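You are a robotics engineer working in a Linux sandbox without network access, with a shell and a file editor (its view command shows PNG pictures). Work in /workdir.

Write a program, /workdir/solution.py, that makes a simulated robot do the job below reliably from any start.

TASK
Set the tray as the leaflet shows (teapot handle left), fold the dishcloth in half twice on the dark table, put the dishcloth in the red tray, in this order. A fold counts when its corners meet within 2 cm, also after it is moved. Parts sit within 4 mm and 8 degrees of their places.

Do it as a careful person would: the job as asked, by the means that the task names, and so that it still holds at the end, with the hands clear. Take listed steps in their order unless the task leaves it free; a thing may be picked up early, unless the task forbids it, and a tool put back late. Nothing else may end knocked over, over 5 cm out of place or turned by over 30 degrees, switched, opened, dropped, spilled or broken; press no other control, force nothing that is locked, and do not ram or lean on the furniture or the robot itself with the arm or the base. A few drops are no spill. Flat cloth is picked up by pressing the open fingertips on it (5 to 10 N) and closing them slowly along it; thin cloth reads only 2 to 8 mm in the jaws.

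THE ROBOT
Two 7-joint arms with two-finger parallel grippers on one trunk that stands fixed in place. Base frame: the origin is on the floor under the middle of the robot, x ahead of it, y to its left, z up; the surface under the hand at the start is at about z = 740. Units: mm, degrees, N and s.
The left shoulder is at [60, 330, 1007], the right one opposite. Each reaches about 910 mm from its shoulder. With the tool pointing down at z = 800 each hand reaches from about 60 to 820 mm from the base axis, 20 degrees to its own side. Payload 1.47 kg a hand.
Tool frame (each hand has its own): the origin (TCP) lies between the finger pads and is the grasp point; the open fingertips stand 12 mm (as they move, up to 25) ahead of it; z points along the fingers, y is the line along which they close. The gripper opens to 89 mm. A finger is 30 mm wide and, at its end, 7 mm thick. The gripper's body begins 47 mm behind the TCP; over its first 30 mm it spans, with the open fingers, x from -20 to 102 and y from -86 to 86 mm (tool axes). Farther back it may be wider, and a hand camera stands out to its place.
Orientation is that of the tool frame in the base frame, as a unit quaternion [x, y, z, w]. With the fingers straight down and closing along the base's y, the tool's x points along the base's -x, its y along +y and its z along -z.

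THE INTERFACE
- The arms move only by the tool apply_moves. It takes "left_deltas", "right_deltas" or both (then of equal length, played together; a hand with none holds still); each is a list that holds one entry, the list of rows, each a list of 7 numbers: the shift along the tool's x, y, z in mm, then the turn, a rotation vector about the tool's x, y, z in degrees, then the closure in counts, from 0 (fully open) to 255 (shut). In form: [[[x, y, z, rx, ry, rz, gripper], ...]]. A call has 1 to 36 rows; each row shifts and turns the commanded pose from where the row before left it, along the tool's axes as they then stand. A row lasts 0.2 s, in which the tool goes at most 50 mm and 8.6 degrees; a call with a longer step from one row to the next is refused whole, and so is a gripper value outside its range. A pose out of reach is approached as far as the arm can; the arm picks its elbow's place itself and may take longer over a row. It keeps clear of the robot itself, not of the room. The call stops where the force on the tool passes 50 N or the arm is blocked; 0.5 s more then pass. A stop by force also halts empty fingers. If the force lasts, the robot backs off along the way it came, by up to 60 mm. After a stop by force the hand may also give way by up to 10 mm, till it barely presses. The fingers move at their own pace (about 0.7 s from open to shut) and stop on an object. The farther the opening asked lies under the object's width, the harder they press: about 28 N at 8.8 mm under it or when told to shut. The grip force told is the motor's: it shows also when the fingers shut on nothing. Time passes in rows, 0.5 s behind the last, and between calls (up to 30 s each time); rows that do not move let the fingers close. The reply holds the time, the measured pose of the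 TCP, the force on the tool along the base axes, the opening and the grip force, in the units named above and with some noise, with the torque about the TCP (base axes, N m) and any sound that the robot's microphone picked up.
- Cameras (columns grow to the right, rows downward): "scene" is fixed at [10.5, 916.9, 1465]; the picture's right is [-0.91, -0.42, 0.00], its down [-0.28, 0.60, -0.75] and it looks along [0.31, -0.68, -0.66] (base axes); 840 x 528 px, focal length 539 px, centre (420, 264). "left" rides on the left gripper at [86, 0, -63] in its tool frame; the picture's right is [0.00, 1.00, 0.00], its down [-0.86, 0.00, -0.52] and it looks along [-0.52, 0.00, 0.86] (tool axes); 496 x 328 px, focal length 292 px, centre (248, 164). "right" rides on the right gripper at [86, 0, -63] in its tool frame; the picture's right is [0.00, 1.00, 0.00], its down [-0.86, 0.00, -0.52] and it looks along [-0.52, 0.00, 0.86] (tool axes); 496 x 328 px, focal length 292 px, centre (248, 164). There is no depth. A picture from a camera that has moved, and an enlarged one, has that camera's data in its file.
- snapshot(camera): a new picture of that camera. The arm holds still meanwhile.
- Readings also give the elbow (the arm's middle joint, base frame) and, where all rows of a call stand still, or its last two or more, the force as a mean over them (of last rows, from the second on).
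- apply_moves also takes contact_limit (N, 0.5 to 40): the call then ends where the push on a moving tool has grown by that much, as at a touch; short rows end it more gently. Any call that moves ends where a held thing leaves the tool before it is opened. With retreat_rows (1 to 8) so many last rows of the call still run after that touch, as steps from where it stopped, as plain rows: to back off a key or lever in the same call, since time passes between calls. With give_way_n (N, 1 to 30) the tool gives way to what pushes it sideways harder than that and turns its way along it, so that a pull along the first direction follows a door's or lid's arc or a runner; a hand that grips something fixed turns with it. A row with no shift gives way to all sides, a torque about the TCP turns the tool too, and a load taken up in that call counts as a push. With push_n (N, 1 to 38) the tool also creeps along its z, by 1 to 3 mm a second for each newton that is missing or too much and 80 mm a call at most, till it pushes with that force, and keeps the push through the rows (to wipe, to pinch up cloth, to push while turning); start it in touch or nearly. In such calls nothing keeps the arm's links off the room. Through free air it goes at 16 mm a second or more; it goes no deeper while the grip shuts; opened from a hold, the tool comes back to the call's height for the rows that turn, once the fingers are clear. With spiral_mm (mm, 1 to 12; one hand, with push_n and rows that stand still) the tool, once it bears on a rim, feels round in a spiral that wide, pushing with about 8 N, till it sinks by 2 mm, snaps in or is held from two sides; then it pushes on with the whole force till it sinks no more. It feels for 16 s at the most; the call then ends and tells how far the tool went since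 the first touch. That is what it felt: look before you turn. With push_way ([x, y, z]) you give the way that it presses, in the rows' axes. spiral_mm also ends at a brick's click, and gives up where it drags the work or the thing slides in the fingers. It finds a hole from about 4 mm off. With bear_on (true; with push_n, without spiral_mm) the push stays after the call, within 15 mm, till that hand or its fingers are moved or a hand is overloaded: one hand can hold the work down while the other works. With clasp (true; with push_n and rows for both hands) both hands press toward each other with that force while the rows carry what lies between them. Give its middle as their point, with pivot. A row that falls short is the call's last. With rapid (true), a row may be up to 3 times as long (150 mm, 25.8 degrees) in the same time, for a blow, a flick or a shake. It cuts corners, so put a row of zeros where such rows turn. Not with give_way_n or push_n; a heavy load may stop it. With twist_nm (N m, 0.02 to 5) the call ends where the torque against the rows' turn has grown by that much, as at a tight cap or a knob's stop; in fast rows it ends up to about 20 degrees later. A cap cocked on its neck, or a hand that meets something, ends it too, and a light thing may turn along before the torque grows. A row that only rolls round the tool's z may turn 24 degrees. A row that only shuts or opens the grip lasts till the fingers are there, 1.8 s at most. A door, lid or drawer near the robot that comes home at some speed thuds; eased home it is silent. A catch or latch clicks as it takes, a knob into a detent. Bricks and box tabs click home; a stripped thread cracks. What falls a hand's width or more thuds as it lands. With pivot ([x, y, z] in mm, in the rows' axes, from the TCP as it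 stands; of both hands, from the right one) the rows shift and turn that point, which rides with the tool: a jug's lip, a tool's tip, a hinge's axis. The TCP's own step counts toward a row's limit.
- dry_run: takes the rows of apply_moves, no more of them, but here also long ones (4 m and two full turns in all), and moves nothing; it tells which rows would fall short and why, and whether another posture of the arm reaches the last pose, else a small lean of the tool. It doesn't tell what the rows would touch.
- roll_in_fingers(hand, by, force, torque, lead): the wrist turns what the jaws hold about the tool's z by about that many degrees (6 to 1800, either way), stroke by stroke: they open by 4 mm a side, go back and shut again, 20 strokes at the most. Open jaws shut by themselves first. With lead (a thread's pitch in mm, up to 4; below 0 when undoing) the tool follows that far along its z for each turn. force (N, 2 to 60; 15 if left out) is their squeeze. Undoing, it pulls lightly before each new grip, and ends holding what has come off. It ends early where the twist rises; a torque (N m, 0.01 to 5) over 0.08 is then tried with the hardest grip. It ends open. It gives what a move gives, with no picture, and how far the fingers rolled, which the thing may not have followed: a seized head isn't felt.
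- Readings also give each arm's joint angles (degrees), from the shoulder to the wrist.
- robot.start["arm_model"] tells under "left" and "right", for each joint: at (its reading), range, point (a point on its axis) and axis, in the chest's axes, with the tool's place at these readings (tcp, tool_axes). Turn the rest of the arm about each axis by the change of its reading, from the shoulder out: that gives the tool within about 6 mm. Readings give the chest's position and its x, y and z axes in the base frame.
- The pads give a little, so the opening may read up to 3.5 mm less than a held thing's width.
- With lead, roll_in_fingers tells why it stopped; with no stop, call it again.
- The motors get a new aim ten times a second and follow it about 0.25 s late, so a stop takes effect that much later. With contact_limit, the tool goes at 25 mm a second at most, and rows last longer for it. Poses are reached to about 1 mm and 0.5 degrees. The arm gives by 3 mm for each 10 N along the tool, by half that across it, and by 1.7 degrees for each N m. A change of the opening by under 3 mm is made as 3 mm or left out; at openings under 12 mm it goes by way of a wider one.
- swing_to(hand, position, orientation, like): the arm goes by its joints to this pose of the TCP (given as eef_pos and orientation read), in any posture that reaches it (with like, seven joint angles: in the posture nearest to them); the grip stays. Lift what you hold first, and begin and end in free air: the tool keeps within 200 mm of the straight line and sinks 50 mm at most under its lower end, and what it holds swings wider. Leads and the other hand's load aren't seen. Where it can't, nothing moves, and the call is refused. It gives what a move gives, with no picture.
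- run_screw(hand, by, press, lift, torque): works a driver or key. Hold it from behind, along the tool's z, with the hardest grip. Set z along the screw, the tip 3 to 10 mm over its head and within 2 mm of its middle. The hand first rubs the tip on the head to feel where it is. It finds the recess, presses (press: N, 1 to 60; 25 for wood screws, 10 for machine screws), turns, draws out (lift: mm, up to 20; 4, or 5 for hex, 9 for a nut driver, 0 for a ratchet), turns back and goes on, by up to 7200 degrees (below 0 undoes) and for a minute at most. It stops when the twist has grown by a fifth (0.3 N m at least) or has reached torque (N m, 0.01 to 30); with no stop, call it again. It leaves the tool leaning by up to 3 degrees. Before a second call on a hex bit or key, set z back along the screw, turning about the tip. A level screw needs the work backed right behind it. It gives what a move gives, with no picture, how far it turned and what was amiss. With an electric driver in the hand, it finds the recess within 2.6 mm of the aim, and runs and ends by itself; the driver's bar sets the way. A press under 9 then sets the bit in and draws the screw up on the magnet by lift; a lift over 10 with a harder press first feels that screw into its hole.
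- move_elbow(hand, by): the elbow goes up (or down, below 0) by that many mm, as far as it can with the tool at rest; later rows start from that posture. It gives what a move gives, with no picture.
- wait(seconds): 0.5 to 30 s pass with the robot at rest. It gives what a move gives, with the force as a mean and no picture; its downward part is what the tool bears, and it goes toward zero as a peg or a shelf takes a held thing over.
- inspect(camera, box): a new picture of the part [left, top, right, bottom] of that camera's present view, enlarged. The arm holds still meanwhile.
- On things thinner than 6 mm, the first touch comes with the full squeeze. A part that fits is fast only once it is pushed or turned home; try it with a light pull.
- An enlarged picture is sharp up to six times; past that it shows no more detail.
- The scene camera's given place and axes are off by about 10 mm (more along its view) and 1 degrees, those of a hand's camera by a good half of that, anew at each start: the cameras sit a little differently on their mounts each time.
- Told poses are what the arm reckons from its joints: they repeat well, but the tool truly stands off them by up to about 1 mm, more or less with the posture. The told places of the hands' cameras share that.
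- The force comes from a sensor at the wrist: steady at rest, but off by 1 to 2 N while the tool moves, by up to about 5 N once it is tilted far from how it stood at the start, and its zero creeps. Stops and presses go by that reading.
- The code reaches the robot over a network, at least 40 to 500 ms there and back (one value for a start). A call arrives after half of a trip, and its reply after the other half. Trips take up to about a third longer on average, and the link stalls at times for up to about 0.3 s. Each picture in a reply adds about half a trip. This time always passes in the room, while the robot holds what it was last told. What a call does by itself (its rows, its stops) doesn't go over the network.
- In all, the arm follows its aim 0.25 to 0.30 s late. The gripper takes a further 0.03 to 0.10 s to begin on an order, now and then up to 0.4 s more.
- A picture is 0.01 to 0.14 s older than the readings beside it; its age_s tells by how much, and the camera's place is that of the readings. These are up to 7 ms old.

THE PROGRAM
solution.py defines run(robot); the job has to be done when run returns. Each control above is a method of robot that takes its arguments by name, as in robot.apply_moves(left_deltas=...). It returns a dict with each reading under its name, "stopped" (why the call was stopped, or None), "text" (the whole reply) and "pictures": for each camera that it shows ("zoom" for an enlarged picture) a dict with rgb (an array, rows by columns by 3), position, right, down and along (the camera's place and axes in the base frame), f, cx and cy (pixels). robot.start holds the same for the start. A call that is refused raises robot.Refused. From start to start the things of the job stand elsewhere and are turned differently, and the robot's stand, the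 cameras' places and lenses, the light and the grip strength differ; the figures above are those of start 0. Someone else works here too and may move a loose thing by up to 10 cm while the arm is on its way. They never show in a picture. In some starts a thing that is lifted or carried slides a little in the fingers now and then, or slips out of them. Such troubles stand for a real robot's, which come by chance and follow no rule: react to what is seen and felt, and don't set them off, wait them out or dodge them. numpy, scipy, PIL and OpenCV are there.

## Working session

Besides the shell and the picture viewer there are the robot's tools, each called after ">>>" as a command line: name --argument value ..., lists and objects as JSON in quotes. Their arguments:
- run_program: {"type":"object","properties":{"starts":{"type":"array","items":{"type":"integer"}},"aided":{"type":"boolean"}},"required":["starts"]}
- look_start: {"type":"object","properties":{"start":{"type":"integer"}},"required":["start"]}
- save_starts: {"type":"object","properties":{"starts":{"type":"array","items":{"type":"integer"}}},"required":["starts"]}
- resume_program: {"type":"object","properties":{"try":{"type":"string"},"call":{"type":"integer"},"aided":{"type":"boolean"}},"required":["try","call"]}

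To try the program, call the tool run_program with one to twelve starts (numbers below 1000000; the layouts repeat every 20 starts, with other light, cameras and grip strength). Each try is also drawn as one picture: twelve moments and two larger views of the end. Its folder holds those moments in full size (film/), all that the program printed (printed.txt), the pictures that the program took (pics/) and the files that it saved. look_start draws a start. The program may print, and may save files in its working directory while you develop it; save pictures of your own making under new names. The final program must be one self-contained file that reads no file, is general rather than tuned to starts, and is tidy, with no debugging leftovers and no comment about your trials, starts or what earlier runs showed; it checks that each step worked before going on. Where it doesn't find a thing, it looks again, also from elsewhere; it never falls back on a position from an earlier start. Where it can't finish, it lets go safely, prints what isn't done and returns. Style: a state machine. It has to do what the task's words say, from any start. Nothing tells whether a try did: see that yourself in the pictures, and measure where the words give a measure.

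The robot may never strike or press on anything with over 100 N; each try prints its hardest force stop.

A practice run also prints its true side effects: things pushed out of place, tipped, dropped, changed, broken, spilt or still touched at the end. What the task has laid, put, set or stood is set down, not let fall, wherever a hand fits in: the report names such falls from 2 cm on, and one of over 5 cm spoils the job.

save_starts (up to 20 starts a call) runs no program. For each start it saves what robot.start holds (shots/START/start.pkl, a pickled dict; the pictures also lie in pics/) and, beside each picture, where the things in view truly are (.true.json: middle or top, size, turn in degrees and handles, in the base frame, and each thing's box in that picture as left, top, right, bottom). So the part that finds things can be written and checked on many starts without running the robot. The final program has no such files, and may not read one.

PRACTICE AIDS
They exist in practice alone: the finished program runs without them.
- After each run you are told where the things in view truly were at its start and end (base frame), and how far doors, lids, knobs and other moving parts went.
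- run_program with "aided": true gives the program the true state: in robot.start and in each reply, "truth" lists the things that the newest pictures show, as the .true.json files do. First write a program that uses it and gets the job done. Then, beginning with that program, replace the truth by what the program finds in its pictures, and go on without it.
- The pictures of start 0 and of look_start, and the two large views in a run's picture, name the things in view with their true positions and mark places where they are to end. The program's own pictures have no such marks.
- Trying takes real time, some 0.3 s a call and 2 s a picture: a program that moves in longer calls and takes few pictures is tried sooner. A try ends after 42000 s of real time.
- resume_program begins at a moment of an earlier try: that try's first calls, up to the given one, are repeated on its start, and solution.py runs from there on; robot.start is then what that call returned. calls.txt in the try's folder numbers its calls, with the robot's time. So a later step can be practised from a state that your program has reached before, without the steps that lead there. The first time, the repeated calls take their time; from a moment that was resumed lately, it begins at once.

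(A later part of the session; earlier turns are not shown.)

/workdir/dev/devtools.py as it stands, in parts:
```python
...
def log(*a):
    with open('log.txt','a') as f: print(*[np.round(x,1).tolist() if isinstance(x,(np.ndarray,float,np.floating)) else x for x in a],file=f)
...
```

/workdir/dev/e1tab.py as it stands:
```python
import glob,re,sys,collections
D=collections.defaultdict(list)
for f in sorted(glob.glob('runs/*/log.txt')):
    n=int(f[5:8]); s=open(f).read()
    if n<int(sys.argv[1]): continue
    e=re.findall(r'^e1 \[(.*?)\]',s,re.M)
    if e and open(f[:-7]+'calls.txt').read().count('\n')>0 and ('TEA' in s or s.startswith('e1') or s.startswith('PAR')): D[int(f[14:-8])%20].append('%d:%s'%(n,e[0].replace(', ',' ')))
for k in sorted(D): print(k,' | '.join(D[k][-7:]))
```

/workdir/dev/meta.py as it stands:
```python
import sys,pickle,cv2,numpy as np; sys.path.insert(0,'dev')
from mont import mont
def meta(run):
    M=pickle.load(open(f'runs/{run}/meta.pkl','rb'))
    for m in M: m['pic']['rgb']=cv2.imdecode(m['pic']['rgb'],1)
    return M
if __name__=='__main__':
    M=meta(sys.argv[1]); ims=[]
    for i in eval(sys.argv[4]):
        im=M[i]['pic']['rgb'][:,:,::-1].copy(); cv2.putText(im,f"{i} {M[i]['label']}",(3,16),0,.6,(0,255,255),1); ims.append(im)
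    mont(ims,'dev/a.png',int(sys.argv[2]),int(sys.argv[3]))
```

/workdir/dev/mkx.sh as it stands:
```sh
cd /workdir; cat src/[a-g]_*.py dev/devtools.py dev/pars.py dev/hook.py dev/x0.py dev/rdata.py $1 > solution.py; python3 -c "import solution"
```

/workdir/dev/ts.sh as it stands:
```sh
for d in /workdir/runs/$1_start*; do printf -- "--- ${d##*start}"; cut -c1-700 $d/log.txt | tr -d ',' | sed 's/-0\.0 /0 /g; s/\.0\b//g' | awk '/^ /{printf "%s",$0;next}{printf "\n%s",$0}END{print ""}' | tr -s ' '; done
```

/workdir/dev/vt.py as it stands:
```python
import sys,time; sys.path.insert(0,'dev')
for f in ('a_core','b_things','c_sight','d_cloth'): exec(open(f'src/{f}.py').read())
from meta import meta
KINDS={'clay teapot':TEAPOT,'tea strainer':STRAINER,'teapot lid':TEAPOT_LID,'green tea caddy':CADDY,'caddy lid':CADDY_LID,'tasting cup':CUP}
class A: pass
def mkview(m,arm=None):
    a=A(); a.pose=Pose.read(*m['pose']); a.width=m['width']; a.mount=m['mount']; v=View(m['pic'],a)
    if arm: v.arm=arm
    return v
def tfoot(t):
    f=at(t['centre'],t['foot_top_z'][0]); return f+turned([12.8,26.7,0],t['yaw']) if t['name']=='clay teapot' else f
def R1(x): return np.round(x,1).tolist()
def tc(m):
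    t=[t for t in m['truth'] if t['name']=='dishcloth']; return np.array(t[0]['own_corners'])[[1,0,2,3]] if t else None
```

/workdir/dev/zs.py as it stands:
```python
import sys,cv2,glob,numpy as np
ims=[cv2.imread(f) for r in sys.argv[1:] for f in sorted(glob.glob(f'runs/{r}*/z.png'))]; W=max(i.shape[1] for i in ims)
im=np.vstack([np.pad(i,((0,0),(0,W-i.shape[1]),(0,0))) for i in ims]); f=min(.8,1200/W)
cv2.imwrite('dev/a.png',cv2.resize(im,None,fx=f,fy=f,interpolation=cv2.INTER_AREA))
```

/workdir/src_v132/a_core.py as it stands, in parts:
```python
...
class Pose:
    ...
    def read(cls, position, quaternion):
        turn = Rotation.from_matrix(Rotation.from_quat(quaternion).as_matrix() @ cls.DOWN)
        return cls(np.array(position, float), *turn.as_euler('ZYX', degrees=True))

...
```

>>> run_program --starts '[190,191,197,170,162,56,57,58]' --aided true

```text
start 190: the program ran to its end; ended at 542 s after 286 calls; force stops 0; side effects: none; picture: runs/134_start190/film.png
truly, at the start (base frame, mm): clay teapot middle [274.0, 381.0, 772.0], turned -10.0 degrees; tea strainer middle [231.0, 251.0, 758.0], turned 99.0 degrees; teapot lid middle [244.0, 170.0, 756.0], turned 87.0 degrees; green tea caddy middle [549.0, 506.0, 775.0], turned -78.0 degrees; caddy lid middle [341.0, 224.0, 750.0], turned 95.0 degrees; tasting cup middle [314.0, 514.0, 765.0], turned -79.0 degrees; tasting cup middle [650.0, 605.0, 765.0], turned -61.0 degrees; tasting cup middle [459.0, 543.0, 765.0], turned 46.0 degrees; tasting cup middle [344.0, 623.0, 765.0], turned 60.0 degrees; dishcloth middle [428.0, -33.0, 741.0], its own corners [[243.0, 98.0, 741.0], [261.0, -175.0, 741.0], [604.0, -158.0, 741.0], [586.0, 115.0, 742.0]], 100% lying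 open; dark table top [530.0, 100.0, 740.0], turned -90.0 degrees; bamboo tea tray middle [485.0, 325.0, 748.0], turned -90.0 degrees; tea tray leaflet middle [721.0, 326.0, 873.0], turned -96.0 degrees; red tray middle [400.0, -300.0, 755.0], turned -90.0 degrees
truly, at the end (base frame, mm): clay teapot middle [529.0, 374.0, 780.0], turned -174.0 degrees; teapot lid middle [520.0, 346.0, 823.0], turned 128.0 degrees; green tea caddy middle [525.0, 237.0, 783.0], turned -108.0 degrees; caddy lid middle [526.0, 237.0, 814.0], turned 112.0 degrees; tasting cup middle [433.0, 229.0, 773.0], turned -139.0 degrees; tasting cup middle [432.0, 422.0, 773.0], turned 59.0 degrees; tasting cup middle [432.0, 294.0, 773.0], turned -83.0 degrees; tasting cup middle [433.0, 357.0, 773.0], turned 140.0 degrees; dishcloth middle [387.0, -295.0, 749.0], its own corners [[294.0, -252.0, 748.0], [298.0, -228.0, 752.0], [299.0, -252.0, 753.0], [303.0, -253.0, 746.0]], 29% lying open; dark table top [530.0, 100.0, 740.0], turned -90.0 degrees; towel basket top [400.0, -300.0, 745.0], turned -90.0 degrees; bamboo tea tray middle [485.0, 325.0, 748.0], turned -90.0 degrees; red tray middle [400.0, -300.0, 755.0], turned -90.0 degrees; tea tray leaflet middle [721.0, 326.0, 873.0], turned -96.0 degrees
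Done.

start 191: the program ran to its end; ended at 528 s after 292 calls; force stops 0; side effects: none; picture: runs/134_start191/film.png
truly, at the start (base frame, mm): clay teapot middle [415.0, 356.0, 772.0], turned -3.0 degrees; tea strainer middle [331.0, 190.0, 758.0], turned 95.0 degrees; teapot lid middle [345.0, 109.0, 756.0], turned 84.0 degrees; green tea caddy middle [442.0, 223.0, 775.0], turned 100.0 degrees; caddy lid middle [576.0, 94.0, 750.0], turned 160.0 degrees; tasting cup middle [613.0, 477.0, 765.0], turned -10.0 degrees; tasting cup middle [518.0, 539.0, 765.0], turned 152.0 degrees; tasting cup middle [681.0, 586.0, 765.0], turned -40.0 degrees; tasting cup middle [411.0, 516.0, 765.0], turned 85.0 degrees; dishcloth middle [469.0, -90.0, 741.0], its own corners [[296.0, 56.0, 741.0], [292.0, -218.0, 741.0], [634.0, -228.0, 741.0], [638.0, 45.0, 742.0]], 100% lying open; dark table top [630.0, 50.0, 740.0], turned -90.0 degrees; towel basket top [500.0, -350.0, 745.0], turned -90.0 degrees; bamboo tea tray middle [585.0, 275.0, 748.0], turned -90.0 degrees; red tray middle [500.0, -350.0, 755.0], turned -90.0 degrees
truly, at the end (base frame, mm): clay teapot middle [631.0, 321.0, 780.0], turned 180.0 degrees; teapot lid middle [620.0, 295.0, 823.0], turned 124.0 degrees; green tea caddy middle [626.0, 187.0, 783.0], turned 79.0 degrees; caddy lid middle [627.0, 187.0, 816.0], turned -132.0 degrees; tasting cup middle [533.0, 179.0, 773.0], turned -40.0 degrees; tasting cup middle [533.0, 242.0, 773.0], turned 32.0 degrees; tasting cup middle [533.0, 372.0, 773.0], turned 30.0 degrees; tasting cup middle [532.0, 308.0, 773.0], turned -176.0 degrees; dishcloth middle [503.0, -351.0, 749.0], its own corners [[415.0, -284.0, 748.0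], [429.0, -283.0, 751.0], [430.0, -289.0, 753.0], [423.0, -290.0, 746.0]], 28% lying open; dark table top [630.0, 50.0, 740.0], turned -90.0 degrees; towel basket top [500.0, -350.0, 745.0], turned -90.0 degrees; red tray middle [500.0, -350.0, 755.0], turned -90.0 degrees; bamboo tea tray middle [585.0, 275.0, 748.0], turned -90.0 degrees
Done.

start 197: the program ran to its end; ended at 655 s after 343 calls; force stops 0; side effects: none; picture: runs/134_start197/film.png
truly, at the start (base frame, mm): clay teapot middle [320.0, 373.0, 772.0], turned 178.0 degrees; tea strainer middle [251.0, 240.0, 758.0], turned 31.0 degrees; teapot lid middle [259.0, 61.0, 756.0], turned 88.0 degrees; green tea caddy middle [299.0, 145.0, 775.0], turned 61.0 degrees; caddy lid middle [342.0, 68.0, 750.0], turned 90.0 degrees; tasting cup middle [366.0, 506.0, 765.0], turned -35.0 degrees; tasting cup middle [478.0, 514.0, 765.0], turned -155.0 degrees; tasting cup middle [459.0, 422.0, 765.0], turned -156.0 degrees; tasting cup middle [706.0, 375.0, 765.0], turned 77.0 degrees; dishcloth middle [437.0, -129.0, 741.0], its own corners [[260.0, 13.0, 741.0], [261.0, -261.0, 741.0], [605.0, -265.0, 741.0], [603.0, 9.0, 742.0]], 100% lying open; dark table top [530.0, 0.0, 740.0], turned -90.0 degrees; bamboo tea tray middle [485.0, 225.0, 748.0], turned -90.0 degrees; tea tray leaflet middle [718.0, 90.0, 873.0], turned -96.0 degrees; red tray middle [400.0, -400.0, 755.0], turned -90.0 degrees
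truly, at the end (base frame, mm): clay teapot middle [530.0, 272.0, 780.0], turned -179.0 degrees; teapot lid middle [518.0, 244.0, 823.0], turned 168.0 degrees; green tea caddy middle [525.0, 136.0, 783.0], turned 61.0 degrees; caddy lid middle [526.0, 136.0, 815.0], turned 102.0 degrees; tasting cup middle [432.0, 192.0, 773.0], turned 175.0 degrees; tasting cup middle [432.0, 257.0, 773.0], turned -45.0 degrees; tasting cup middle [433.0, 128.0, 773.0], turned 164.0 degrees; tasting cup middle [432.0, 322.0, 773.0], turned 97.0 degrees; dishcloth middle [400.0, -392.0, 750.0], its own corners [[308.0, -336.0, 747.0], [335.0, -318.0, 757.0], [318.0, -339.0, 757.0], [317.0, -340.0, 746.0]], 30% lying open; dark table top [530.0, 0.0, 740.0], turned -90.0 degrees; towel basket top [400.0, -400.0, 745.0], turned -90.0 degrees; red tray middle [400.0, -400.0, 755.0], turned -90.0 degrees; bamboo tea tray middle [485.0, 225.0, 748.0], turned -90.0 degrees
take_edge: the fingers did not get both plies of the dishcloth
Done.

start 170: the program ran to its end; ended at 563 s after 290 calls; force stops 0; side effects: none; picture: runs/134_start170/film.png
truly, at the start (base frame, mm): clay teapot middle [274.0, 381.0, 772.0], turned -10.0 degrees; tea strainer middle [231.0, 251.0, 758.0], turned 99.0 degrees; teapot lid middle [244.0, 170.0, 756.0], turned 87.0 degrees; green tea caddy middle [549.0, 506.0, 775.0], turned -78.0 degrees; caddy lid middle [341.0, 224.0, 750.0], turned 95.0 degrees; tasting cup middle [314.0, 514.0, 765.0], turned -79.0 degrees; tasting cup middle [650.0, 605.0, 765.0], turned -61.0 degrees; tasting cup middle [459.0, 543.0, 765.0], turned 46.0 degrees; tasting cup middle [344.0, 623.0, 765.0], turned 60.0 degrees; dishcloth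 middle [428.0, -33.0, 741.0], its own corners [[243.0, 98.0, 741.0], [261.0, -175.0, 741.0], [604.0, -158.0, 741.0], [586.0, 115.0, 742.0]], 100% lying open; dark table top [530.0, 100.0, 740.0], turned -90.0 degrees; towel basket top [400.0, -300.0, 745.0], turned -90.0 degrees; bamboo tea tray middle [485.0, 325.0, 748.0], turned -90.0 degrees; tea tray leaflet middle [721.0, 326.0, 873.0], turned -96.0 degrees; red end cap middle [400.0, 885.0, 753.0], turned 90.0 degrees; red tray middle [400.0, -300.0, 755.0], turned -90.0 degrees
truly, at the end (base frame, mm): clay teapot middle [532.0, 372.0, 780.0], turned -179.0 degrees; tea strainer middle [520.0, 345.0, 796.0], turned 119.0 degrees; teapot lid middle [520.0, 345.0, 823.0], turned 128.0 degrees; green tea caddy middle [526.0, 237.0, 783.0], turned -99.0 degrees; caddy lid middle [526.0, 237.0, 814.0], turned 105.0 degrees; tasting cup middle [433.0, 229.0, 773.0], turned -139.0 degrees; tasting cup middle [433.0, 421.0, 773.0], turned -61.0 degrees; tasting cup middle [433.0, 293.0, 773.0], turned -84.0 degrees; tasting cup middle [433.0, 358.0, 773.0], turned 140.0 degrees; dishcloth middle [393.0, -300.0, 750.0], its own corners [[300.0, -243.0, 748.0], [307.0, -240.0, 754.0], [304.0, -255.0, 751.0], [310.0, -245.0, 746.0]], 27% lying open; dark table top [530.0, 100.0, 740.0], turned -90.0 degrees; towel basket top [400.0, -300.0, 745.0], turned -90.0 degrees; bamboo tea tray middle [485.0, 325.0, 748.0], turned -90.0 degrees; red tray middle [400.0, -300.0, 755.0], turned -90.0 degrees; tea tray leaflet middle [721.0, 326.0, 873.0], turned -96.0 degrees
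Done.

start 162: the program ran to its end; ended at 616 s after 299 calls; force stops 0; side effects: none; picture: runs/134_start162/film.png
truly, at the start (base frame, mm): clay teapot middle [375.0, 211.0, 772.0], turned -2.0 degrees; tea strainer middle [344.0, 62.0, 758.0], turned 84.0 degrees; teapot lid middle [353.0, -33.0, 756.0], turned 116.0 degrees; green tea caddy middle [441.0, 55.0, 775.0], turned 96.0 degrees; caddy lid middle [507.0, -53.0, 750.0], turned 87.0 degrees; tasting cup middle [590.0, 319.0, 765.0], turned 133.0 degrees; tasting cup middle [591.0, 432.0, 765.0], turned -9.0 degrees; tasting cup middle [502.0, 367.0, 765.0], turned 27.0 degrees; tasting cup middle [339.0, 375.0, 765.0], turned -117.0 degrees; dishcloth middle [491.0, -248.0, 741.0], its own corners [[317.0, -104.0, 741.0], [314.0, -377.0, 741.0], [657.0, -386.0, 741.0], [660.0, -112.0, 742.0]], 100% lying open; dark table top [630.0, -100.0, 740.0], turned -90.0 degrees; towel basket top [500.0, -500.0, 745.0], turned -90.0 degrees; bamboo tea tray middle [585.0, 125.0, 748.0], turned -90.0 degrees; red tray middle [500.0, -500.0, 755.0], turned -90.0 degrees; tea tray leaflet middle [826.0, 163.0, 873.0], turned -94.0 degrees
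truly, at the end (base frame, mm): clay teapot middle [632.0, 171.0, 780.0], turned 179.0 degrees; teapot lid middle [619.0, 142.0, 823.0], turned -174.0 degrees; tasting cup middle [533.0, 29.0, 773.0], turned 102.0 degrees; tasting cup middle [532.0, 157.0, 773.0], turned -69.0 degrees; tasting cup middle [533.0, 92.0, 773.0], turned -83.0 degrees; tasting cup middle [533.0, 220.0, 773.0], turned -37.0 degrees; dishcloth middle [500.0, -503.0, 749.0], its own corners [[415.0, -435.0, 748.0], [419.0, -439.0, 755.0], [422.0, -443.0, 756.0], [424.0, -440.0, 746.0]], 28% lying open; towel basket top [500.0, -500.0, 745.0], turned -90.0 degrees; red tray middle [500.0, -500.0, 755.0], turned -90.0 degrees; red end cap middle [500.0, 685.0, 753.0], turned 90.0 degrees; orange offer flag middle [580.0, 700.0, 773.0], turned -90.0 degrees; red end cap middle [500.0, 740.0, 753.0], turned 90.0 degrees; bamboo tea tray middle [585.0, 125.0, 748.0], turned -90.0 degrees
Done.

start 56: the program ran to its end; ended at 524 s after 293 calls; force stops 0; side effects: none; picture: runs/134_start56/film.png
truly, at the start (base frame, mm): clay teapot middle [411.0, 280.0, 772.0], turned -1.0 degrees; tea strainer middle [344.0, 159.0, 758.0], turned 100.0 degrees; teapot lid middle [352.0, 78.0, 756.0], turned 87.0 degrees; green tea caddy middle [447.0, 143.0, 775.0], turned 93.0 degrees; caddy lid middle [433.0, 55.0, 750.0], turned 81.0 degrees; tasting cup middle [353.0, 433.0, 765.0], turned 66.0 degrees; tasting cup middle [583.0, 520.0, 765.0], turned -10.0 degrees; tasting cup middle [582.0, 414.0, 765.0], turned -98.0 degrees; tasting cup middle [445.0, 468.0, 765.0], turned -119.0 degrees; dishcloth middle [528.0, -133.0, 741.0], its own corners [[346.0, 1.0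, 741.0], [359.0, -272.0, 741.0], [702.0, -261.0, 741.0], [689.0, 12.0, 742.0]], 100% lying open; dark table top [630.0, 0.0, 740.0], turned -90.0 degrees; towel basket top [500.0, -400.0, 745.0], turned -90.0 degrees; bamboo tea tray middle [585.0, 225.0, 748.0], turned -90.0 degrees
truly, at the end (base frame, mm): clay teapot middle [631.0, 272.0, 780.0], turned 179.0 degrees; teapot lid middle [619.0, 245.0, 823.0], turned -173.0 degrees; green tea caddy middle [626.0, 136.0, 783.0], turned 83.0 degrees; caddy lid middle [626.0, 137.0, 814.0], turned 102.0 degrees; tasting cup middle [533.0, 258.0, 773.0], turned 180.0 degrees; tasting cup middle [532.0, 321.0, 773.0], turned 60.0 degrees; tasting cup middle [532.0, 129.0, 773.0], turned -127.0 degrees; tasting cup middle [533.0, 194.0, 773.0], turned 111.0 degrees; dishcloth middle [505.0, -401.0, 749.0], its own corners [[427.0, -327.0, 748.0], [429.0, -330.0, 754.0], [429.0, -342.0, 754.0], [432.0, -334.0, 746.0]], 27% lying open; towel basket top [500.0, -400.0, 745.0], turned -90.0 degrees; red tray middle [500.0, -400.0, 755.0], turned -90.0 degrees; bamboo tea tray middle [585.0, 225.0, 748.0], turned -90.0 degrees
Done.

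start 57: the program ran to its end; ended at 682 s after 350 calls; force stops 0; side effects: none; picture: runs/134_start57/film.png
truly, at the start (base frame, mm): clay teapot middle [320.0, 373.0, 772.0], turned 178.0 degrees; tea strainer middle [251.0, 240.0, 758.0], turned 31.0 degrees; teapot lid middle [259.0, 61.0, 756.0], turned 88.0 degrees; green tea caddy middle [299.0, 145.0, 775.0], turned 61.0 degrees; caddy lid middle [342.0, 68.0, 750.0], turned 90.0 degrees; tasting cup middle [366.0, 506.0, 765.0], turned -35.0 degrees; tasting cup middle [478.0, 514.0, 765.0], turned -155.0 degrees; tasting cup middle [459.0, 422.0, 765.0], turned -156.0 degrees; tasting cup middle [706.0, 375.0, 765.0], turned 77.0 degrees; dishcloth middle [437.0, -129.0, 741.0], its own corners [[260.0, 13.0, 741.0], [261.0, -261.0, 741.0], [605.0, -265.0, 741.0], [603.0, 9.0, 742.0]], 100% lying open; dark table top [530.0, 0.0, 740.0], turned -90.0 degrees; towel basket top [400.0, -400.0, 745.0], turned -90.0 degrees; bamboo tea tray middle [485.0, 225.0, 748.0], turned -90.0 degrees; tea tray leaflet middle [718.0, 90.0, 873.0], turned -96.0 degrees; red tray middle [400.0, -400.0, 755.0], turned -90.0 degrees
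truly, at the end (base frame, mm): clay teapot middle [532.0, 272.0, 780.0], turned -179.0 degrees; tea strainer middle [520.0, 244.0, 796.0], turned 153.0 degrees; teapot lid middle [520.0, 244.0, 823.0], turned 168.0 degrees; green tea caddy middle [525.0, 137.0, 783.0], turned 62.0 degrees; caddy lid middle [525.0, 137.0, 814.0], turned 102.0 degrees; tasting cup middle [432.0, 193.0, 773.0], turned -165.0 degrees; tasting cup middle [434.0, 258.0, 773.0], turned 133.0 degrees; tasting cup middle [433.0, 129.0, 773.0], turned 165.0 degrees; tasting cup middle [433.0, 322.0, 773.0], turned 66.0 degrees; dishcloth middle [400.0, -400.0, 749.0], its own corners [[308.0, -333.0, 747.0], [322.0, -336.0, 753.0], [320.0, -347.0, 755.0], [325.0, -339.0, 746.0]], 28% lying open; dark table top [530.0, 0.0, 740.0], turned -90.0 degrees; towel basket top [400.0, -400.0, 745.0], turned -90.0 degrees; red tray middle [400.0, -400.0, 755.0], turned -90.0 degrees; bamboo tea tray middle [485.0, 225.0, 748.0], turned -90.0 degrees
free_cloth: a move did not get through (the move fell short)
take_edge: the fingers did not get both plies of the dishcloth
Done.

start 58: the program ran to its end; ended at 635 s after 318 calls; force stops 0; side effects: none; picture: runs/134_start58/film.png
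truly, at the start (base frame, mm): clay teapot middle [393.0, 223.0, 772.0], turned -93.0 degrees; tea strainer middle [355.0, 73.0, 758.0], turned 76.0 degrees; teapot lid middle [366.0, -45.0, 756.0], turned 94.0 degrees; green tea caddy middle [455.0, 119.0, 775.0], turned 0.0 degrees; caddy lid middle [442.0, -32.0, 750.0], turned 90.0 degrees; tasting cup middle [500.0, 327.0, 765.0], turned 2.0 degrees; tasting cup middle [337.0, 438.0, 765.0], turned -24.0 degrees; tasting cup middle [567.0, 440.0, 765.0], turned 68.0 degrees; tasting cup middle [484.0, 415.0, 765.0], turned -104.0 degrees; dishcloth middle [469.0, -234.0, 741.0], its own corners [[301.0, -83.0, 741.0], [287.0, -356.0, 741.0], [630.0, -379.0, 741.0], [643.0, -105.0, 742.0]], 100% lying open; dark table top [630.0, -100.0, 740.0], turned -90.0 degrees; towel basket top [500.0, -500.0, 745.0], turned -90.0 degrees; bamboo tea tray middle [585.0, 125.0, 748.0], turned -90.0 degrees; red tray middle [500.0, -500.0, 755.0], turned -90.0 degrees
truly, at the end (base frame, mm): clay teapot middle [631.0, 172.0, 780.0], turned -178.0 degrees; teapot lid middle [619.0, 145.0, 823.0], turned 124.0 degrees; green tea caddy middle [626.0, 37.0, 783.0], turned -4.0 degrees; caddy lid middle [626.0, 36.0, 814.0], turned 92.0 degrees; tasting cup middle [534.0, 29.0, 773.0], turned -38.0 degrees; tasting cup middle [533.0, 221.0, 773.0], turned 71.0 degrees; tasting cup middle [532.0, 157.0, 773.0], turned 9.0 degrees; tasting cup middle [533.0, 94.0, 773.0], turned 146.0 degrees; dishcloth middle [503.0, -496.0, 749.0], its own corners [[418.0, -426.0, 748.0], [426.0, -429.0, 753.0], [428.0, -436.0, 753.0], [426.0, -432.0, 746.0]], 27% lying open; dark table top [630.0, -100.0, 740.0], turned -90.0 degrees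; towel basket top [500.0, -500.0, 745.0], turned -90.0 degrees; red tray middle [500.0, -500.0, 755.0], turned -90.0 degrees; bamboo tea tray middle [585.0, 125.0, 748.0], turned -90.0 degrees
grip: the caddy is not where it was
Done.
```

```bash
cd /workdir && sh dev/ts.sh 134; python3 dev/zs.py 134
```

```text
--- 162
TEA 369
e1 [-2 3 -9 5] [177 285] w 8.5 12.9 sh 1 cr -16 -5 -4 -4 -2 / -2 4 4 6 4 down(1 3) 3 -59 17|8 -58 12|9 -5 -2
STACK(-1 -4) 1 -6 8|6 -9 9|10 -3 -2 max 14 10 sz 177 143 st -6 6 bw 4.1
_TRAY 4 -4 7|7 -8 8|9 -5 -2 max 13 10 sz 175 139 st -6 6 
--- 170
TEA 343
e1 [-2 1 -11 1] [175 280] w 7.3 4.4 sh 0 cr -15 -2 1 / -1 0 9 down(7 -1) 3 -64 16|5 -62 12|12 -2 -1
STACK(9 22) 9 15 9|2 -3 5|10 -4 -2 max 21 19 sz 174 146 st -1 12 bw 6.5
_TRAY 7 3 6|4 -12 3|10 -2 -2 max 15 15 sz 171 140 st 1 13 
--- 190
TEA 327
e1 [-9 4 -8 7] [176 287] w 6.5 4.2 sh 0 cr -8 2 5 / -2 4 11 down(3 -9) 3 -56 20|13 -57 14|8 -5 -1
STACK(-1 -1) 4 13 12|13 3 13|8 -5 -2 max 23 18 sz 176 150 st -7 10 bw 2.3
_TRAY 4 24 4|5 0 5|9 -1 -2 max 26 25 sz 173 158 st 4 2 
--- 191
off caddy lid [-2.5 -0.6 1 5]
TEA 304
e1 [-3 7 -10 7] [174 283] w 4.5 4 sh 0 cr -12 -4 -3 -4 -3 / 2 4 4 5 7 down(3 3) 14 -60 21|16 -60 15|9 -8 -1
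STACK(-8 -4) 19 1 8|20 -2 8|10 -7 -2 max 21 20 sz 183 139 st -18 0 bw 4.5
_TRAY 14 1 3|15 -5 5|8 -6 -2 max 16 15 sz 180 139 st -13 4 
--- 197
off caddy lid [-1.2 0.3 1 3]
TEA 328
e1 [-3 9 -12 12] [178 284] BAD 3.2 4.3
TROUBLE take_edge the fingers did not get both plies of the dishcloth 483 pic 80 74.3 74.1 [178.3 284]
e1 [4 1 -10 10] [181 282] w 4.8 4.8 sh 0 cr -18 -6 4 / -2 2 12 down(7 4) 15 -61 26|4 -59 14|10 -11 -1
STACK(2 -2) 30 8 11|14 1 12|9 -9 -2 max 32 31 sz 186 150 st -13 -5 bw 2.8
_TRAY 27 18 10|10 -3 10|9 -4 -1 max 33 32 sz 189 158 st -8 1 
--- 56
STOP 195 the move fell short [('left' [628 136 900] [11 29 10 90 -6 62 3])] []
TEA 309
e1 [-8 4 -6 6] [175 286] w 6.5 13.1 sh 0 cr -19 -7 -8 -4 -3 / -4 6 5 6 8 down(0 3) 3 -48 15|10 -48 11|7 -5 -2
STACK(-1 0) 2 -3 8|7 -12 6|7 -5 -2 max 15 13 sz 175 143 st -4 11 bw 2.9
_TRAY 2 -3 6|2 -15 6|5 -7 -2 max 16 15 sz 173 141 st 1 13 
--- 57
TEA 320
STOP 371.3 the move fell short [('left' [307 -31 827] [37 7 18 134 -4 39 -120])] ['left hand out of reach approached as far as the arm can: row 25 (row 25: the arm would meet the other arm; short by 22 mm and 8 degrees)']
TROUBLE free_cloth a move did not get through (the move fell short) 371 pic 71 69.9 0 [343.4 272.1]
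e1 [-8 12 -15 15] [177 287] BAD 3.2 4
TROUBLE take_edge the fingers did not get both plies of the dishcloth 508 pic 81 73.6 73.6 [177.5 286.9]
e1 [-2 2 -18 8] [179 279] w 9.6 4.8 sh 0 cr -16 -8 -4 / -4 0 13 down(-1 -1) 14 -51 22|13 -53 14|20 -7 0
STACK(-1 -1) 13 4 9|10 -10 11|20 -6 0 max 20 20 sz 181 144 st -7 7 bw 3.6
_TRAY 14 -3 6|12 -14 8|17 -6 -1 max 20 18 sz 179 142 st -10 10 
--- 58
TROUBLE grip the caddy is not where it was 155 pic 27 66.4 88.8 [65.7 24.9 0 0]
TEA 385
e1 [-5 4 -8 6] [177 284] w 8 3.2 sh 1 cr -16 -4 -2 -2 / -4 0 1 4 down(0 1) 4 -61 18|10 -60 12|8 -5 -2
STACK(-5 -6) 8 -3 6|14 -8 7|9 -3 -2 max 17 16 sz 176 142 st -9 6 bw 3.5
_TRAY 8 -3 5|10 -10 5|8 -6 -2 max 15 14 sz 174 142 st -5 9 
```

View /workdir/dev/a.png

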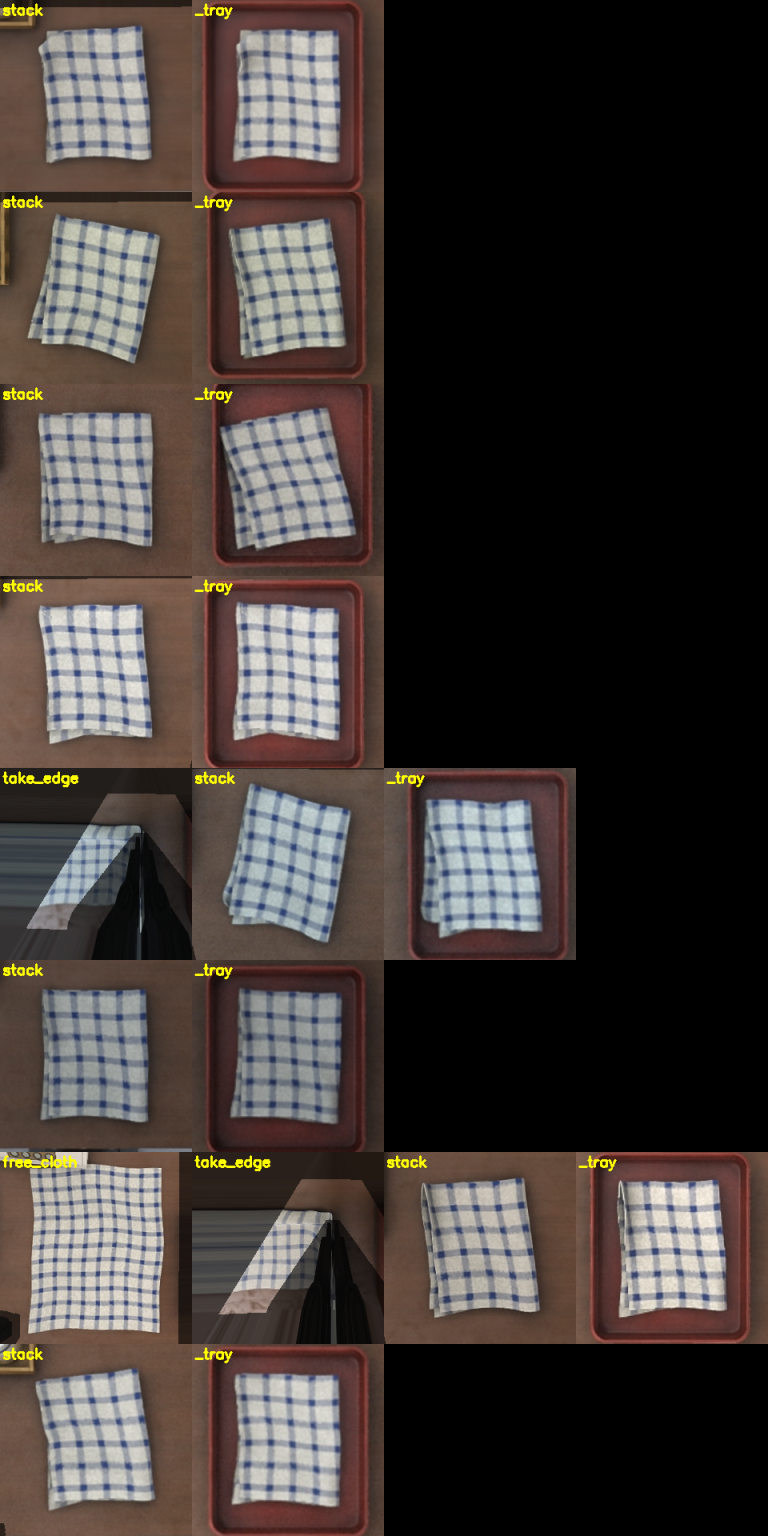

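```bash
cd /workdir && cat > dev/crt.py <<'EOF'
import glob,re,sys
R=[]
for f in sorted(glob.glob('runs/*/log.txt')):
    n=int(f[5:8])
    if n<int(sys.argv[1]): continue
    s=open(f).read().replace('.0 ',' ').replace('.0\n','\n').replace(',','')
    cr=re.findall(r'\n cr (.*)',s); e1=re.findall(r'e1 \[(.*?)\]',s); w=re.findall(r'\n w (\S+ \S+)',s); dn=re.findall(r'down(?:\((.*?)\))? (.*)',s)
    a=re.findall(r'STACK(?:\(.*?\))? (.*?) max (\d+)',s); b=re.findall(r'_TRAY(?:\(.*?\))? (.*?) max (\d+)',s); bw=re.findall(r'bw (\S+)',s)
    if cr and a: R.append((max(int(a[-1][1]),int(b[-1][1]) if b else 0),f'{f[5:8]}_{f[14:-8]} e1 {e1[-1] if e1 else ""} w {w[-1] if w else ""} cr {cr[-1]} > {a[-1][0]} m {a[-1][1]} bw {bw[-1] if bw else ""} {b[-1][1] if b else ""}'))
for r in sorted(R): print(r[1])
EOF
python3 dev/crt.py 112
```

```text
122_182 e1 -1 3 -7 3 w 6.5 4 cr -15 -8 -5 -4 -2 -2 -3 / -8 4 4 4 5 6 6 > 7 -2 6|9 -8 6|7 -3 -2 m 13 bw  13
132_192 e1 -6 1 -13 2 w 6.9 9.7 cr -17 -6 -8 -2 / -14 -2 -1 -2 > 5 4 9|8 -8 8|14 -1 0 m 14 bw 4.1 14
134_162 e1 -2 3 -9 5 w 8.5 12.9 cr -16 -5 -4 -4 -2 / -2 4 4 6 4 > 1 -6 8|6 -9 9|10 -3 -2 m 14 bw 4.1 13
122_185 e1 -4 2 -11 3 w 8.8 12.8 cr -18 -10 -3 -2 / -11 -0 0 0 > 6 -4 5|7 -12 6|11 -3 -2 m 15 bw  14
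132_189 e1 -9 4 -10 5 w 6.5 11.9 cr -19 -6 -4 -2 / -8 -2 0 -1 > 1 -6 8|7 -11 7|11 -4 -2 m 14 bw 3.7 15
132_199 e1 -3 3 -8 5 w 6 3.2 cr -6 -8 -3 -2 -0 / 5 4 6 6 8 > 7 0 2|6 -11 5|11 -2 -2 m 13 bw 3.9 15
122_187 e1 -6 1 -10 4 w 7.6 13.2 cr -20 -12 -6 -6 -5 -4 / -18 1 3 8 14 16 > 6 2 8|13 -6 8|11 -3 -1 m 16 bw  15
132_193 e1 -5 2 -12 3 w 8.8 13.1 cr -18 -6 -4 -2 / -12 -1 3 2 > 6 -5 7|10 -11 7|13 -2 -2 m 16 bw 4 15
132_194 e1 -7 3 -7 8 w 6.5 4.4 cr -8 -10 -5 -4 -3 / 7 5 6 8 10 > 4 -2 8|9 -11 6|8 -6 -2 m 15 bw 3.2 16
132_195 e1 -7 3 -10 5 w 8.8 8.8 cr -18 -11 -5 -4 / -8 0 10 15 > 3 0 8|7 -10 8|9 -4 -2 m 14 bw 4.9 16
134_56 e1 -8 4 -6 6 w 6.5 13.1 cr -19 -7 -8 -4 -3 / -4 6 5 6 8 > 2 -3 8|7 -12 6|7 -5 -2 m 15 bw 2.9 16
122_183 e1 -4 3 -11 4 w 6.5 11.9 cr -18 -0 0 1 / -10 -8 -6 -2 > 10 -2 6|11 -12 6|11 -4 -2 m 17 bw  15
122_184 e1 -5 4 -8 5 w 8.1 13.3 cr -16 -4 -4 -3 -3 / -8 4 4 4 4 > 10 -4 7|13 -8 8|9 -3 -2 m 17 bw  15
132_196 e1 -6 1 -10 4 w 6.8 13.7 cr -19 -6 -4 -2 / -14 -2 -0 1 > 4 -3 7|10 -12 7|11 -2 -2 m 17 bw 3.6 16
134_58 e1 -5 4 -8 6 w 8 3.2 cr -16 -4 -2 -2 / -4 0 1 4 > 8 -3 6|14 -8 7|9 -3 -2 m 17 bw 3.5 15
132_188 e1 -8 3 -8 5 w 6.4 11.5 cr -19 -5 -3 / -0 4 8 > 2 0 7|9 -13 8|10 -4 -2 m 17 bw 3.6 18
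132_198 e1 -7 2 -10 3 w 7.6 13.2 cr -14 -4 -1 -2 / -11 -4 -2 -2 > 8 -3 7|14 -9 7|11 -3 -2 m 18 bw 3.2 15
122_180 e1 -4 3 -9 4 w 8.7 9.3 cr -16 -8 -4 -2 -1 / -5 5 2 2 2 > 8 -4 7|11 -16 6|9 -4 -2 m 20 bw  
134_57 e1 -2 2 -18 8 w 9.6 4.8 cr -16 -8 -4 / -4 0 13 > 13 4 9|10 -10 11|20 -6 0 m 20 bw 3.6 20
122_186 e1 -8 3 -9 4 w 5.7 4.4 cr -16 -13 -3 / -10 0 6 > 16 5 9|19 -8 6|10 -4 -2 m 21 bw  17
134_170 e1 -2 1 -11 1 w 7.3 4.4 cr -15 -2 1 / -1 -0 9 > 9 15 9|2 -3 5|10 -4 -2 m 21 bw 6.5 15
134_191 e1 -3 7 -10 7 w 4.5 4 cr -12 -4 -3 -4 -3 / 2 4 4 5 7 > 19 1 8|20 -2 8|10 -7 -2 m 21 bw 4.5 16
132_197 e1 -2 4 -7 9 w 4.3 3.2 cr -24 -8 -7 -8 -7 -0 / -10 0 3 2 5 18 > 21 5 6|13 0 4|7 -10 -2 m 22 bw 2.4 16
122_181 e1 -6 2 -11 4 w 8.4 12 cr -14 -1 0 1 / -12 -2 -2 -1 > -2 -13 8|6 -22 8|11 -3 -2 m 24 bw  21
132_191 e1 -12 9 -6 10 w 3.5 3.5 cr -12 -6 -5 -6 -6 -4 -1 / 4 4 5 10 14 20 20 > 7 14 4|11 3 6|8 -10 -1 m 24 bw 2.4 24
134_190 e1 -9 4 -8 7 w 6.5 4.2 cr -8 2 5 / -2 4 11 > 4 13 12|13 3 13|8 -5 -2 m 23 bw 2.3 26
132_190 e1 1 -12 -24 -5 w 4.9 3 cr -7 -6 -0 / -4 2 9 > 12 7 14|6 -13 11|23 9 0 m 29 bw 2.7 29
134_197 e1 4 1 -10 10 w 4.8 4.8 cr -18 -6 4 / -2 2 12 > 30 8 11|14 1 12|9 -9 -2 m 32 bw 2.8 33
```

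```bash
cd /workdir && cat dev/lab.py; ls runs/134_start190; sed -n 240,250p runs/134_start190/calls.txt | cut -c1-300; python3 dev/lab.py 4 400 turn_over right 0 134_162 132_192 132_189 134_56 134_190 134_170 134_197 134_58
```

```text
import sys; sys.path.insert(0,'dev')
from meta import *
# lab.py cols width label arm index runs...
ims=[]
for r in sys.argv[6:]:
    M=[(k,m) for k,m in enumerate(meta(r.replace('_','_start'))) if m['label'].startswith(sys.argv[3]) and m['arm'][0] in sys.argv[4]]
    for i in eval('['+sys.argv[5]+']'):
        k,m=M[i]; im=m['pic']['rgb'][:,:,::-1].copy(); cv2.putText(im,f"{r} {k}",(3,18),0,.7,(0,255,255),2); ims.append(im)
mont(ims,'dev/a.png',int(sys.argv[1]),int(sys.argv[2]))
calls.txt
film
film.png
log.txt
meta.pkl
pics
printed.txt
solution.py
z.png
240 439.2 s snapshot
241 440.5 s apply_moves
242 442.3 s apply_moves
243 443.4 s wait
244 445.2 s apply_moves
245 447.9 s apply_moves
246 450.0 s apply_moves
247 452.6 s apply_moves
248 454.3 s apply_moves
249 457.1 s apply_moves
250 459.8 s apply_moves
```

View /workdir/dev/a.png

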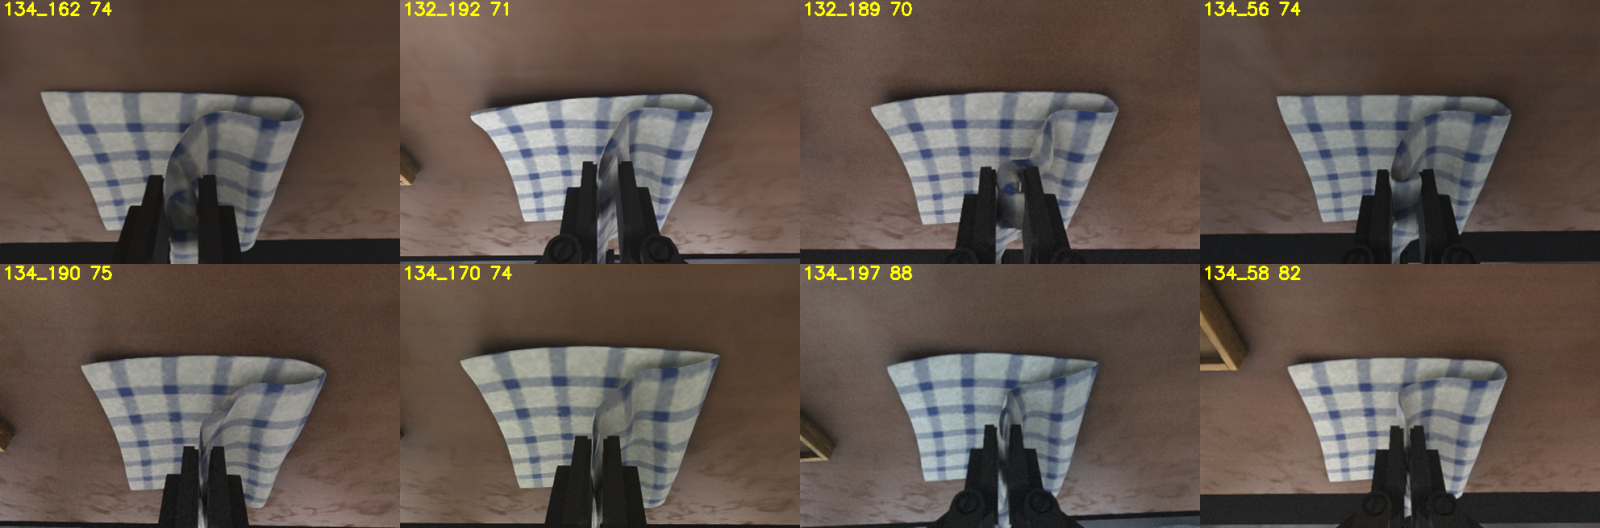

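```bash
cd /workdir && cat > dev/wt.py <<'EOF'
import glob,re,sys
from collections import defaultdict
D=defaultdict(list)
for f in sorted(glob.glob('runs/*/log.txt')):
    n=int(f[5:8])
    if n<int(sys.argv[1]): continue
    s=open(f).read().replace(',','')
    w=re.findall(r'\n (?:w|BAD) (\S+) (\S+)',s); st=int(f[14:-8]); a=re.findall(r'STACK(?:\(.*?\))? (.*?) max (\d+)',s)
    if w and ('TEA' in s or 'e1' in s): D[st%20].append(f"{n}_{st}:"+','.join(a+'/'+b for a,b in w)+(f'={a[-1][1]}' if a else ''))
for k in sorted(D): print(k,*D[k])
EOF
python3 dev/wt.py 60; cat dev/xx.sh dev/mkr.py; cat dev/x0.py | head -70
```

```text
0 62_140:4.3/3.5,0.0/10.1=33 89_160:6.5/8.3,11.7/2.9=19 122_180:8.7/9.3=20
1 62_141:6.4/12.9,0.0/11.2=17 100_161:7.6/4.0,44.4/4.3=16 122_181:8.4/12.0=24
2 62_142:4.0/4.8,0.0/8.1=37 100_162:10.7/3.7=142 101_162:3.3/3.0,11.5/3.7=32 122_182:6.5/4.0=13 134_162:8.5/12.9=14
3 62_143:5.5/12.9,0.0/12.4=20 100_163:5.6/3.2,44.0/3.6=27 101_163:5.2/12.8=15 122_183:6.5/11.9=17
4 62_144:7.9/12.5,0.0/10.9=19 100_164:7.9/12.1,44.0/2.9=18 122_184:8.1/13.3=17
5 86_145:11.6/3.6=95 100_165:6.4/13.2,44.0/3.2=21 122_185:8.8/12.8=15
6 86_146:5.6/3.9,11.5/2.8=26 100_166:6.5/9.2,43.5/3.2=16 122_186:5.7/4.4=21
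7 86_147:8.0/4.0,12.0/2.4=19 101_167:6.8/3.5=17 122_187:7.6/13.2=16
8 86_148:6.5/12.8,11.5/2.4=21 101_168:6.5/4.7=17 132_188:6.4/11.5=17
9 86_149:6.1/4.3=26 101_169:5.9/3.6=16 132_189:6.5/11.9=14
10 86_150:8.0/4.8,11.6/3.6=21 132_190:2.7/3.0,4.9/3.0=29 134_170:7.3/4.4=21 134_190:6.5/4.2=23
11 86_151:5.6/3.6,12.0/4.4=25 101_171:6.5/4.0=91 132_191:3.5/3.5=24 134_191:4.5/4.0=21
12 86_152:7.5/3.7,12.2/4.8=32 132_192:6.9/9.7=14
13 89_153:6.4/3.6,12.0/4.0=24 132_193:8.8/13.1=16
14 89_154:6.5/12.8,11.5/2.9=21 132_194:6.5/4.4=15
15 89_155:7.2/3.2,12.2/3.2=24 100_155:3.6/4.0,43.6/2.5=25 101_155:6.5/11.5=15 132_195:8.8/8.8=14
16 89_156:7.9/13.0,11.5/2.9=22 132_196:6.8/13.7=17 134_56:6.5/13.1=15
17 100_157:12.4/6.8,43.7/3.7=15 132_197:3.2/3.6,4.3/3.2=22 134_197:3.2/4.3,4.8/4.8=32 134_57:3.2/4.0,9.6/4.8=20
18 62_138:6.0/5.6,0.0/10.4=16 132_198:7.6/13.2=18 134_58:8.0/3.2=17
19 89_159:5.2/4.4,12.0/3.6=20 132_199:6.0/3.2=13
cd /workdir; cp dev/rd$1.py dev/rdata.py; (cat dev/x2.py; echo "def exp(rig):"; echo "    job=job_of(rig); L,R=rig.left,rig.right; $2") > dev/x1.py; sh dev/mkx.sh dev/x1.py
# embeds what a resumed cloth job needs, keyed by the right camera's focal length
exec(open('dev/vt.py').read())
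import pickle,os
D={}
for r in sys.argv[1:]:
    M=meta(r.replace('_','_start')); i=[k for k,m in enumerate(M) if m['label'].startswith('confirm') and m['arm']=='right'][0]-1
    s=find_sheet(mkview(M[i]),tc(M[i]).mean(0)); T={t['name']:t for m in M for t in m['truth']}
    D[r]=dict(mount={m['arm']:m['mount'].tolist() for m in M},edge=s.edge.tolist(),sq=s.squares.round(2).tolist(),tray=T['bamboo tea tray']['centre'],leaf=[(t['centre'],t['yaw']+90) for m in M for t in m['truth'] if 'leaflet' in t['name']][0])
open('dev/rdata.py','w').write('RD='+repr(D[r])+'''
def job_of(rig):
    rig.right.look(); d=RD; t=Table(); t.tray=Tray(at(d['tray'],TABLE)); t.leaflet=Leaflet(at(d['leaf'][0],TABLE)-way(d['leaf'][1])*97,d['leaf'][1]); t.parts=[Part(p.kind,at(t.tray.ring(p.ring),TRAY_FLOOR+p.seat),90,True) for p in LEAFLET]
    t.red_tray=RedTray(t.tray.centre+[-85,-625,0],0); job=ClothFolding(rig,t,None)
    for a in (rig.left,rig.right): a.mount=np.array(d['mount'][a.name]); a.calibrated=True
    job.flat=Sheet(np.array(d['edge']),np.array(d['sq']),True); job.sheet=Sheet(np.array(d['edge']),np.array(d['sq']),True); job.sheet.centre=at(corners(rig)[1]['centre'],TABLE); job.folds=1
    return job
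def go(state,until=None):
    job=state.__self__; n=0
    while state and state.__name__!=until and n<3:
        try: state=state()
        except Trouble as e: state=e.remedy or job.recover; n+=1
def top(rig,label):
    R=rig.right; c,t=corners(rig); t=at(t['centre'],749); R.move(R.pose.raised_to(max(R.pose.p[2],840)),Step(R.vantage(t,300,180),89),hold=2); v=R.look(); shot(v,t,125,label); return find_sheet(v,t,749)
''')
SS=[]
def side(rig,label):
    L=rig.left; c,_=corners(rig); p=at(c[1]+[-75,-60,0],TABLE+22)
    L.move(L.pose.raised_to(max(L.pose.p[2],TABLE+90)),Step(tips_at(p+Z*70,89,0,-20),89),tips_at(p,89,0,-20),hold=2)
    v=L.look(); u=v.project(c[1]).astype(int); im=np.ascontiguousarray(v.rgb[max(u[1]-110,0):,:,::-1][:140]).astype(np.uint8)
    cv2.putText(im,label,(3,18),0,.6,(0,255,255),2); SS.append(im); cv2.imwrite('s.png',np.vstack(SS)); L.move(L.pose.shifted(Z*60))
def run(robot):
    import traceback
    rig=Rig(robot); rig.truth=[]
    for a in (rig.left,rig.right): a.asked=a.width
    try: exp(rig)
    except Exception: log(traceback.format_exc()[-250:])
    finally: dump()
```

```bash
cd /workdir && python3 dev/lab.py 4 480 turn_over left 0,-1 134_162 134_56 134_191 134_197 122_186 132_197 134_190 134_170; python3 dev/e1tab.py 86 | tail -50
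```

```text
0 89:-7 3 -9 5 | 122:-4 3 -9 4
1 100:-10 6 -8 7 | 122:-6 2 -11 4
2 100:-2 3 -11 3 | 101:-11 7 -11 8 | 122:-1 3 -7 3 | 134:-2 3 -9 5
3 100:3 -2 -12 1 | 101:-2 2 -11 4 | 122:-4 3 -11 4
4 100:-5 3 -10 4 | 122:-5 4 -8 5
5 86:-8 5 -5 -5 | 100:-8 2 -11 4 | 122:-4 2 -11 3
6 86:-8 2 -10 4 | 100:-5 4 -8 5 | 122:-8 3 -9 4
7 86:-7 3 -10 5 | 101:2 1 -8 2 | 122:-6 1 -10 4
8 86:-9 3 -9 6 | 101:-5 2 -9 4 | 132:-8 3 -8 5
9 86:-8 5 -8 7 | 101:-6 3 -10 4 | 132:-9 4 -10 5
10 86:-4 2 -12 2 | 101:-3 27 21 27 | 132:4 -2 -19 1 | 134:-2 1 -11 1 | 134:-9 4 -8 7
11 86:-7 2 -13 3 | 101:-8 2 -12 4 | 132:-12 9 -6 10 | 134:-3 7 -10 7
12 86:-8 2 -11 4 | 115:-5 1 -13 1 | 132:-6 1 -13 2
13 89:-9 5 -11 5 | 132:-5 2 -12 3
14 89:-12 5 -8 6 | 115:-5 3 -10 4 | 132:-7 3 -7 8
15 89:-4 1 -13 2 | 100:-5 1 -12 3 | 101:-8 3 -10 6 | 115:-3 4 -8 4 | 132:-7 3 -10 5
16 89:-7 2 -11 3 | 115:-2 4 -10 4 | 132:-6 1 -10 4 | 134:-8 4 -6 6
17 89:-18 -33 -177 67 | 100:-4 7 -12 9 | 132:-9 11 -10 13 | 134:-3 9 -12 12 | 134:-8 12 -15 15
18 132:-7 2 -10 3 | 134:-5 4 -8 6
19 89:-10 6 -10 6 | 132:-3 3 -8 5
```

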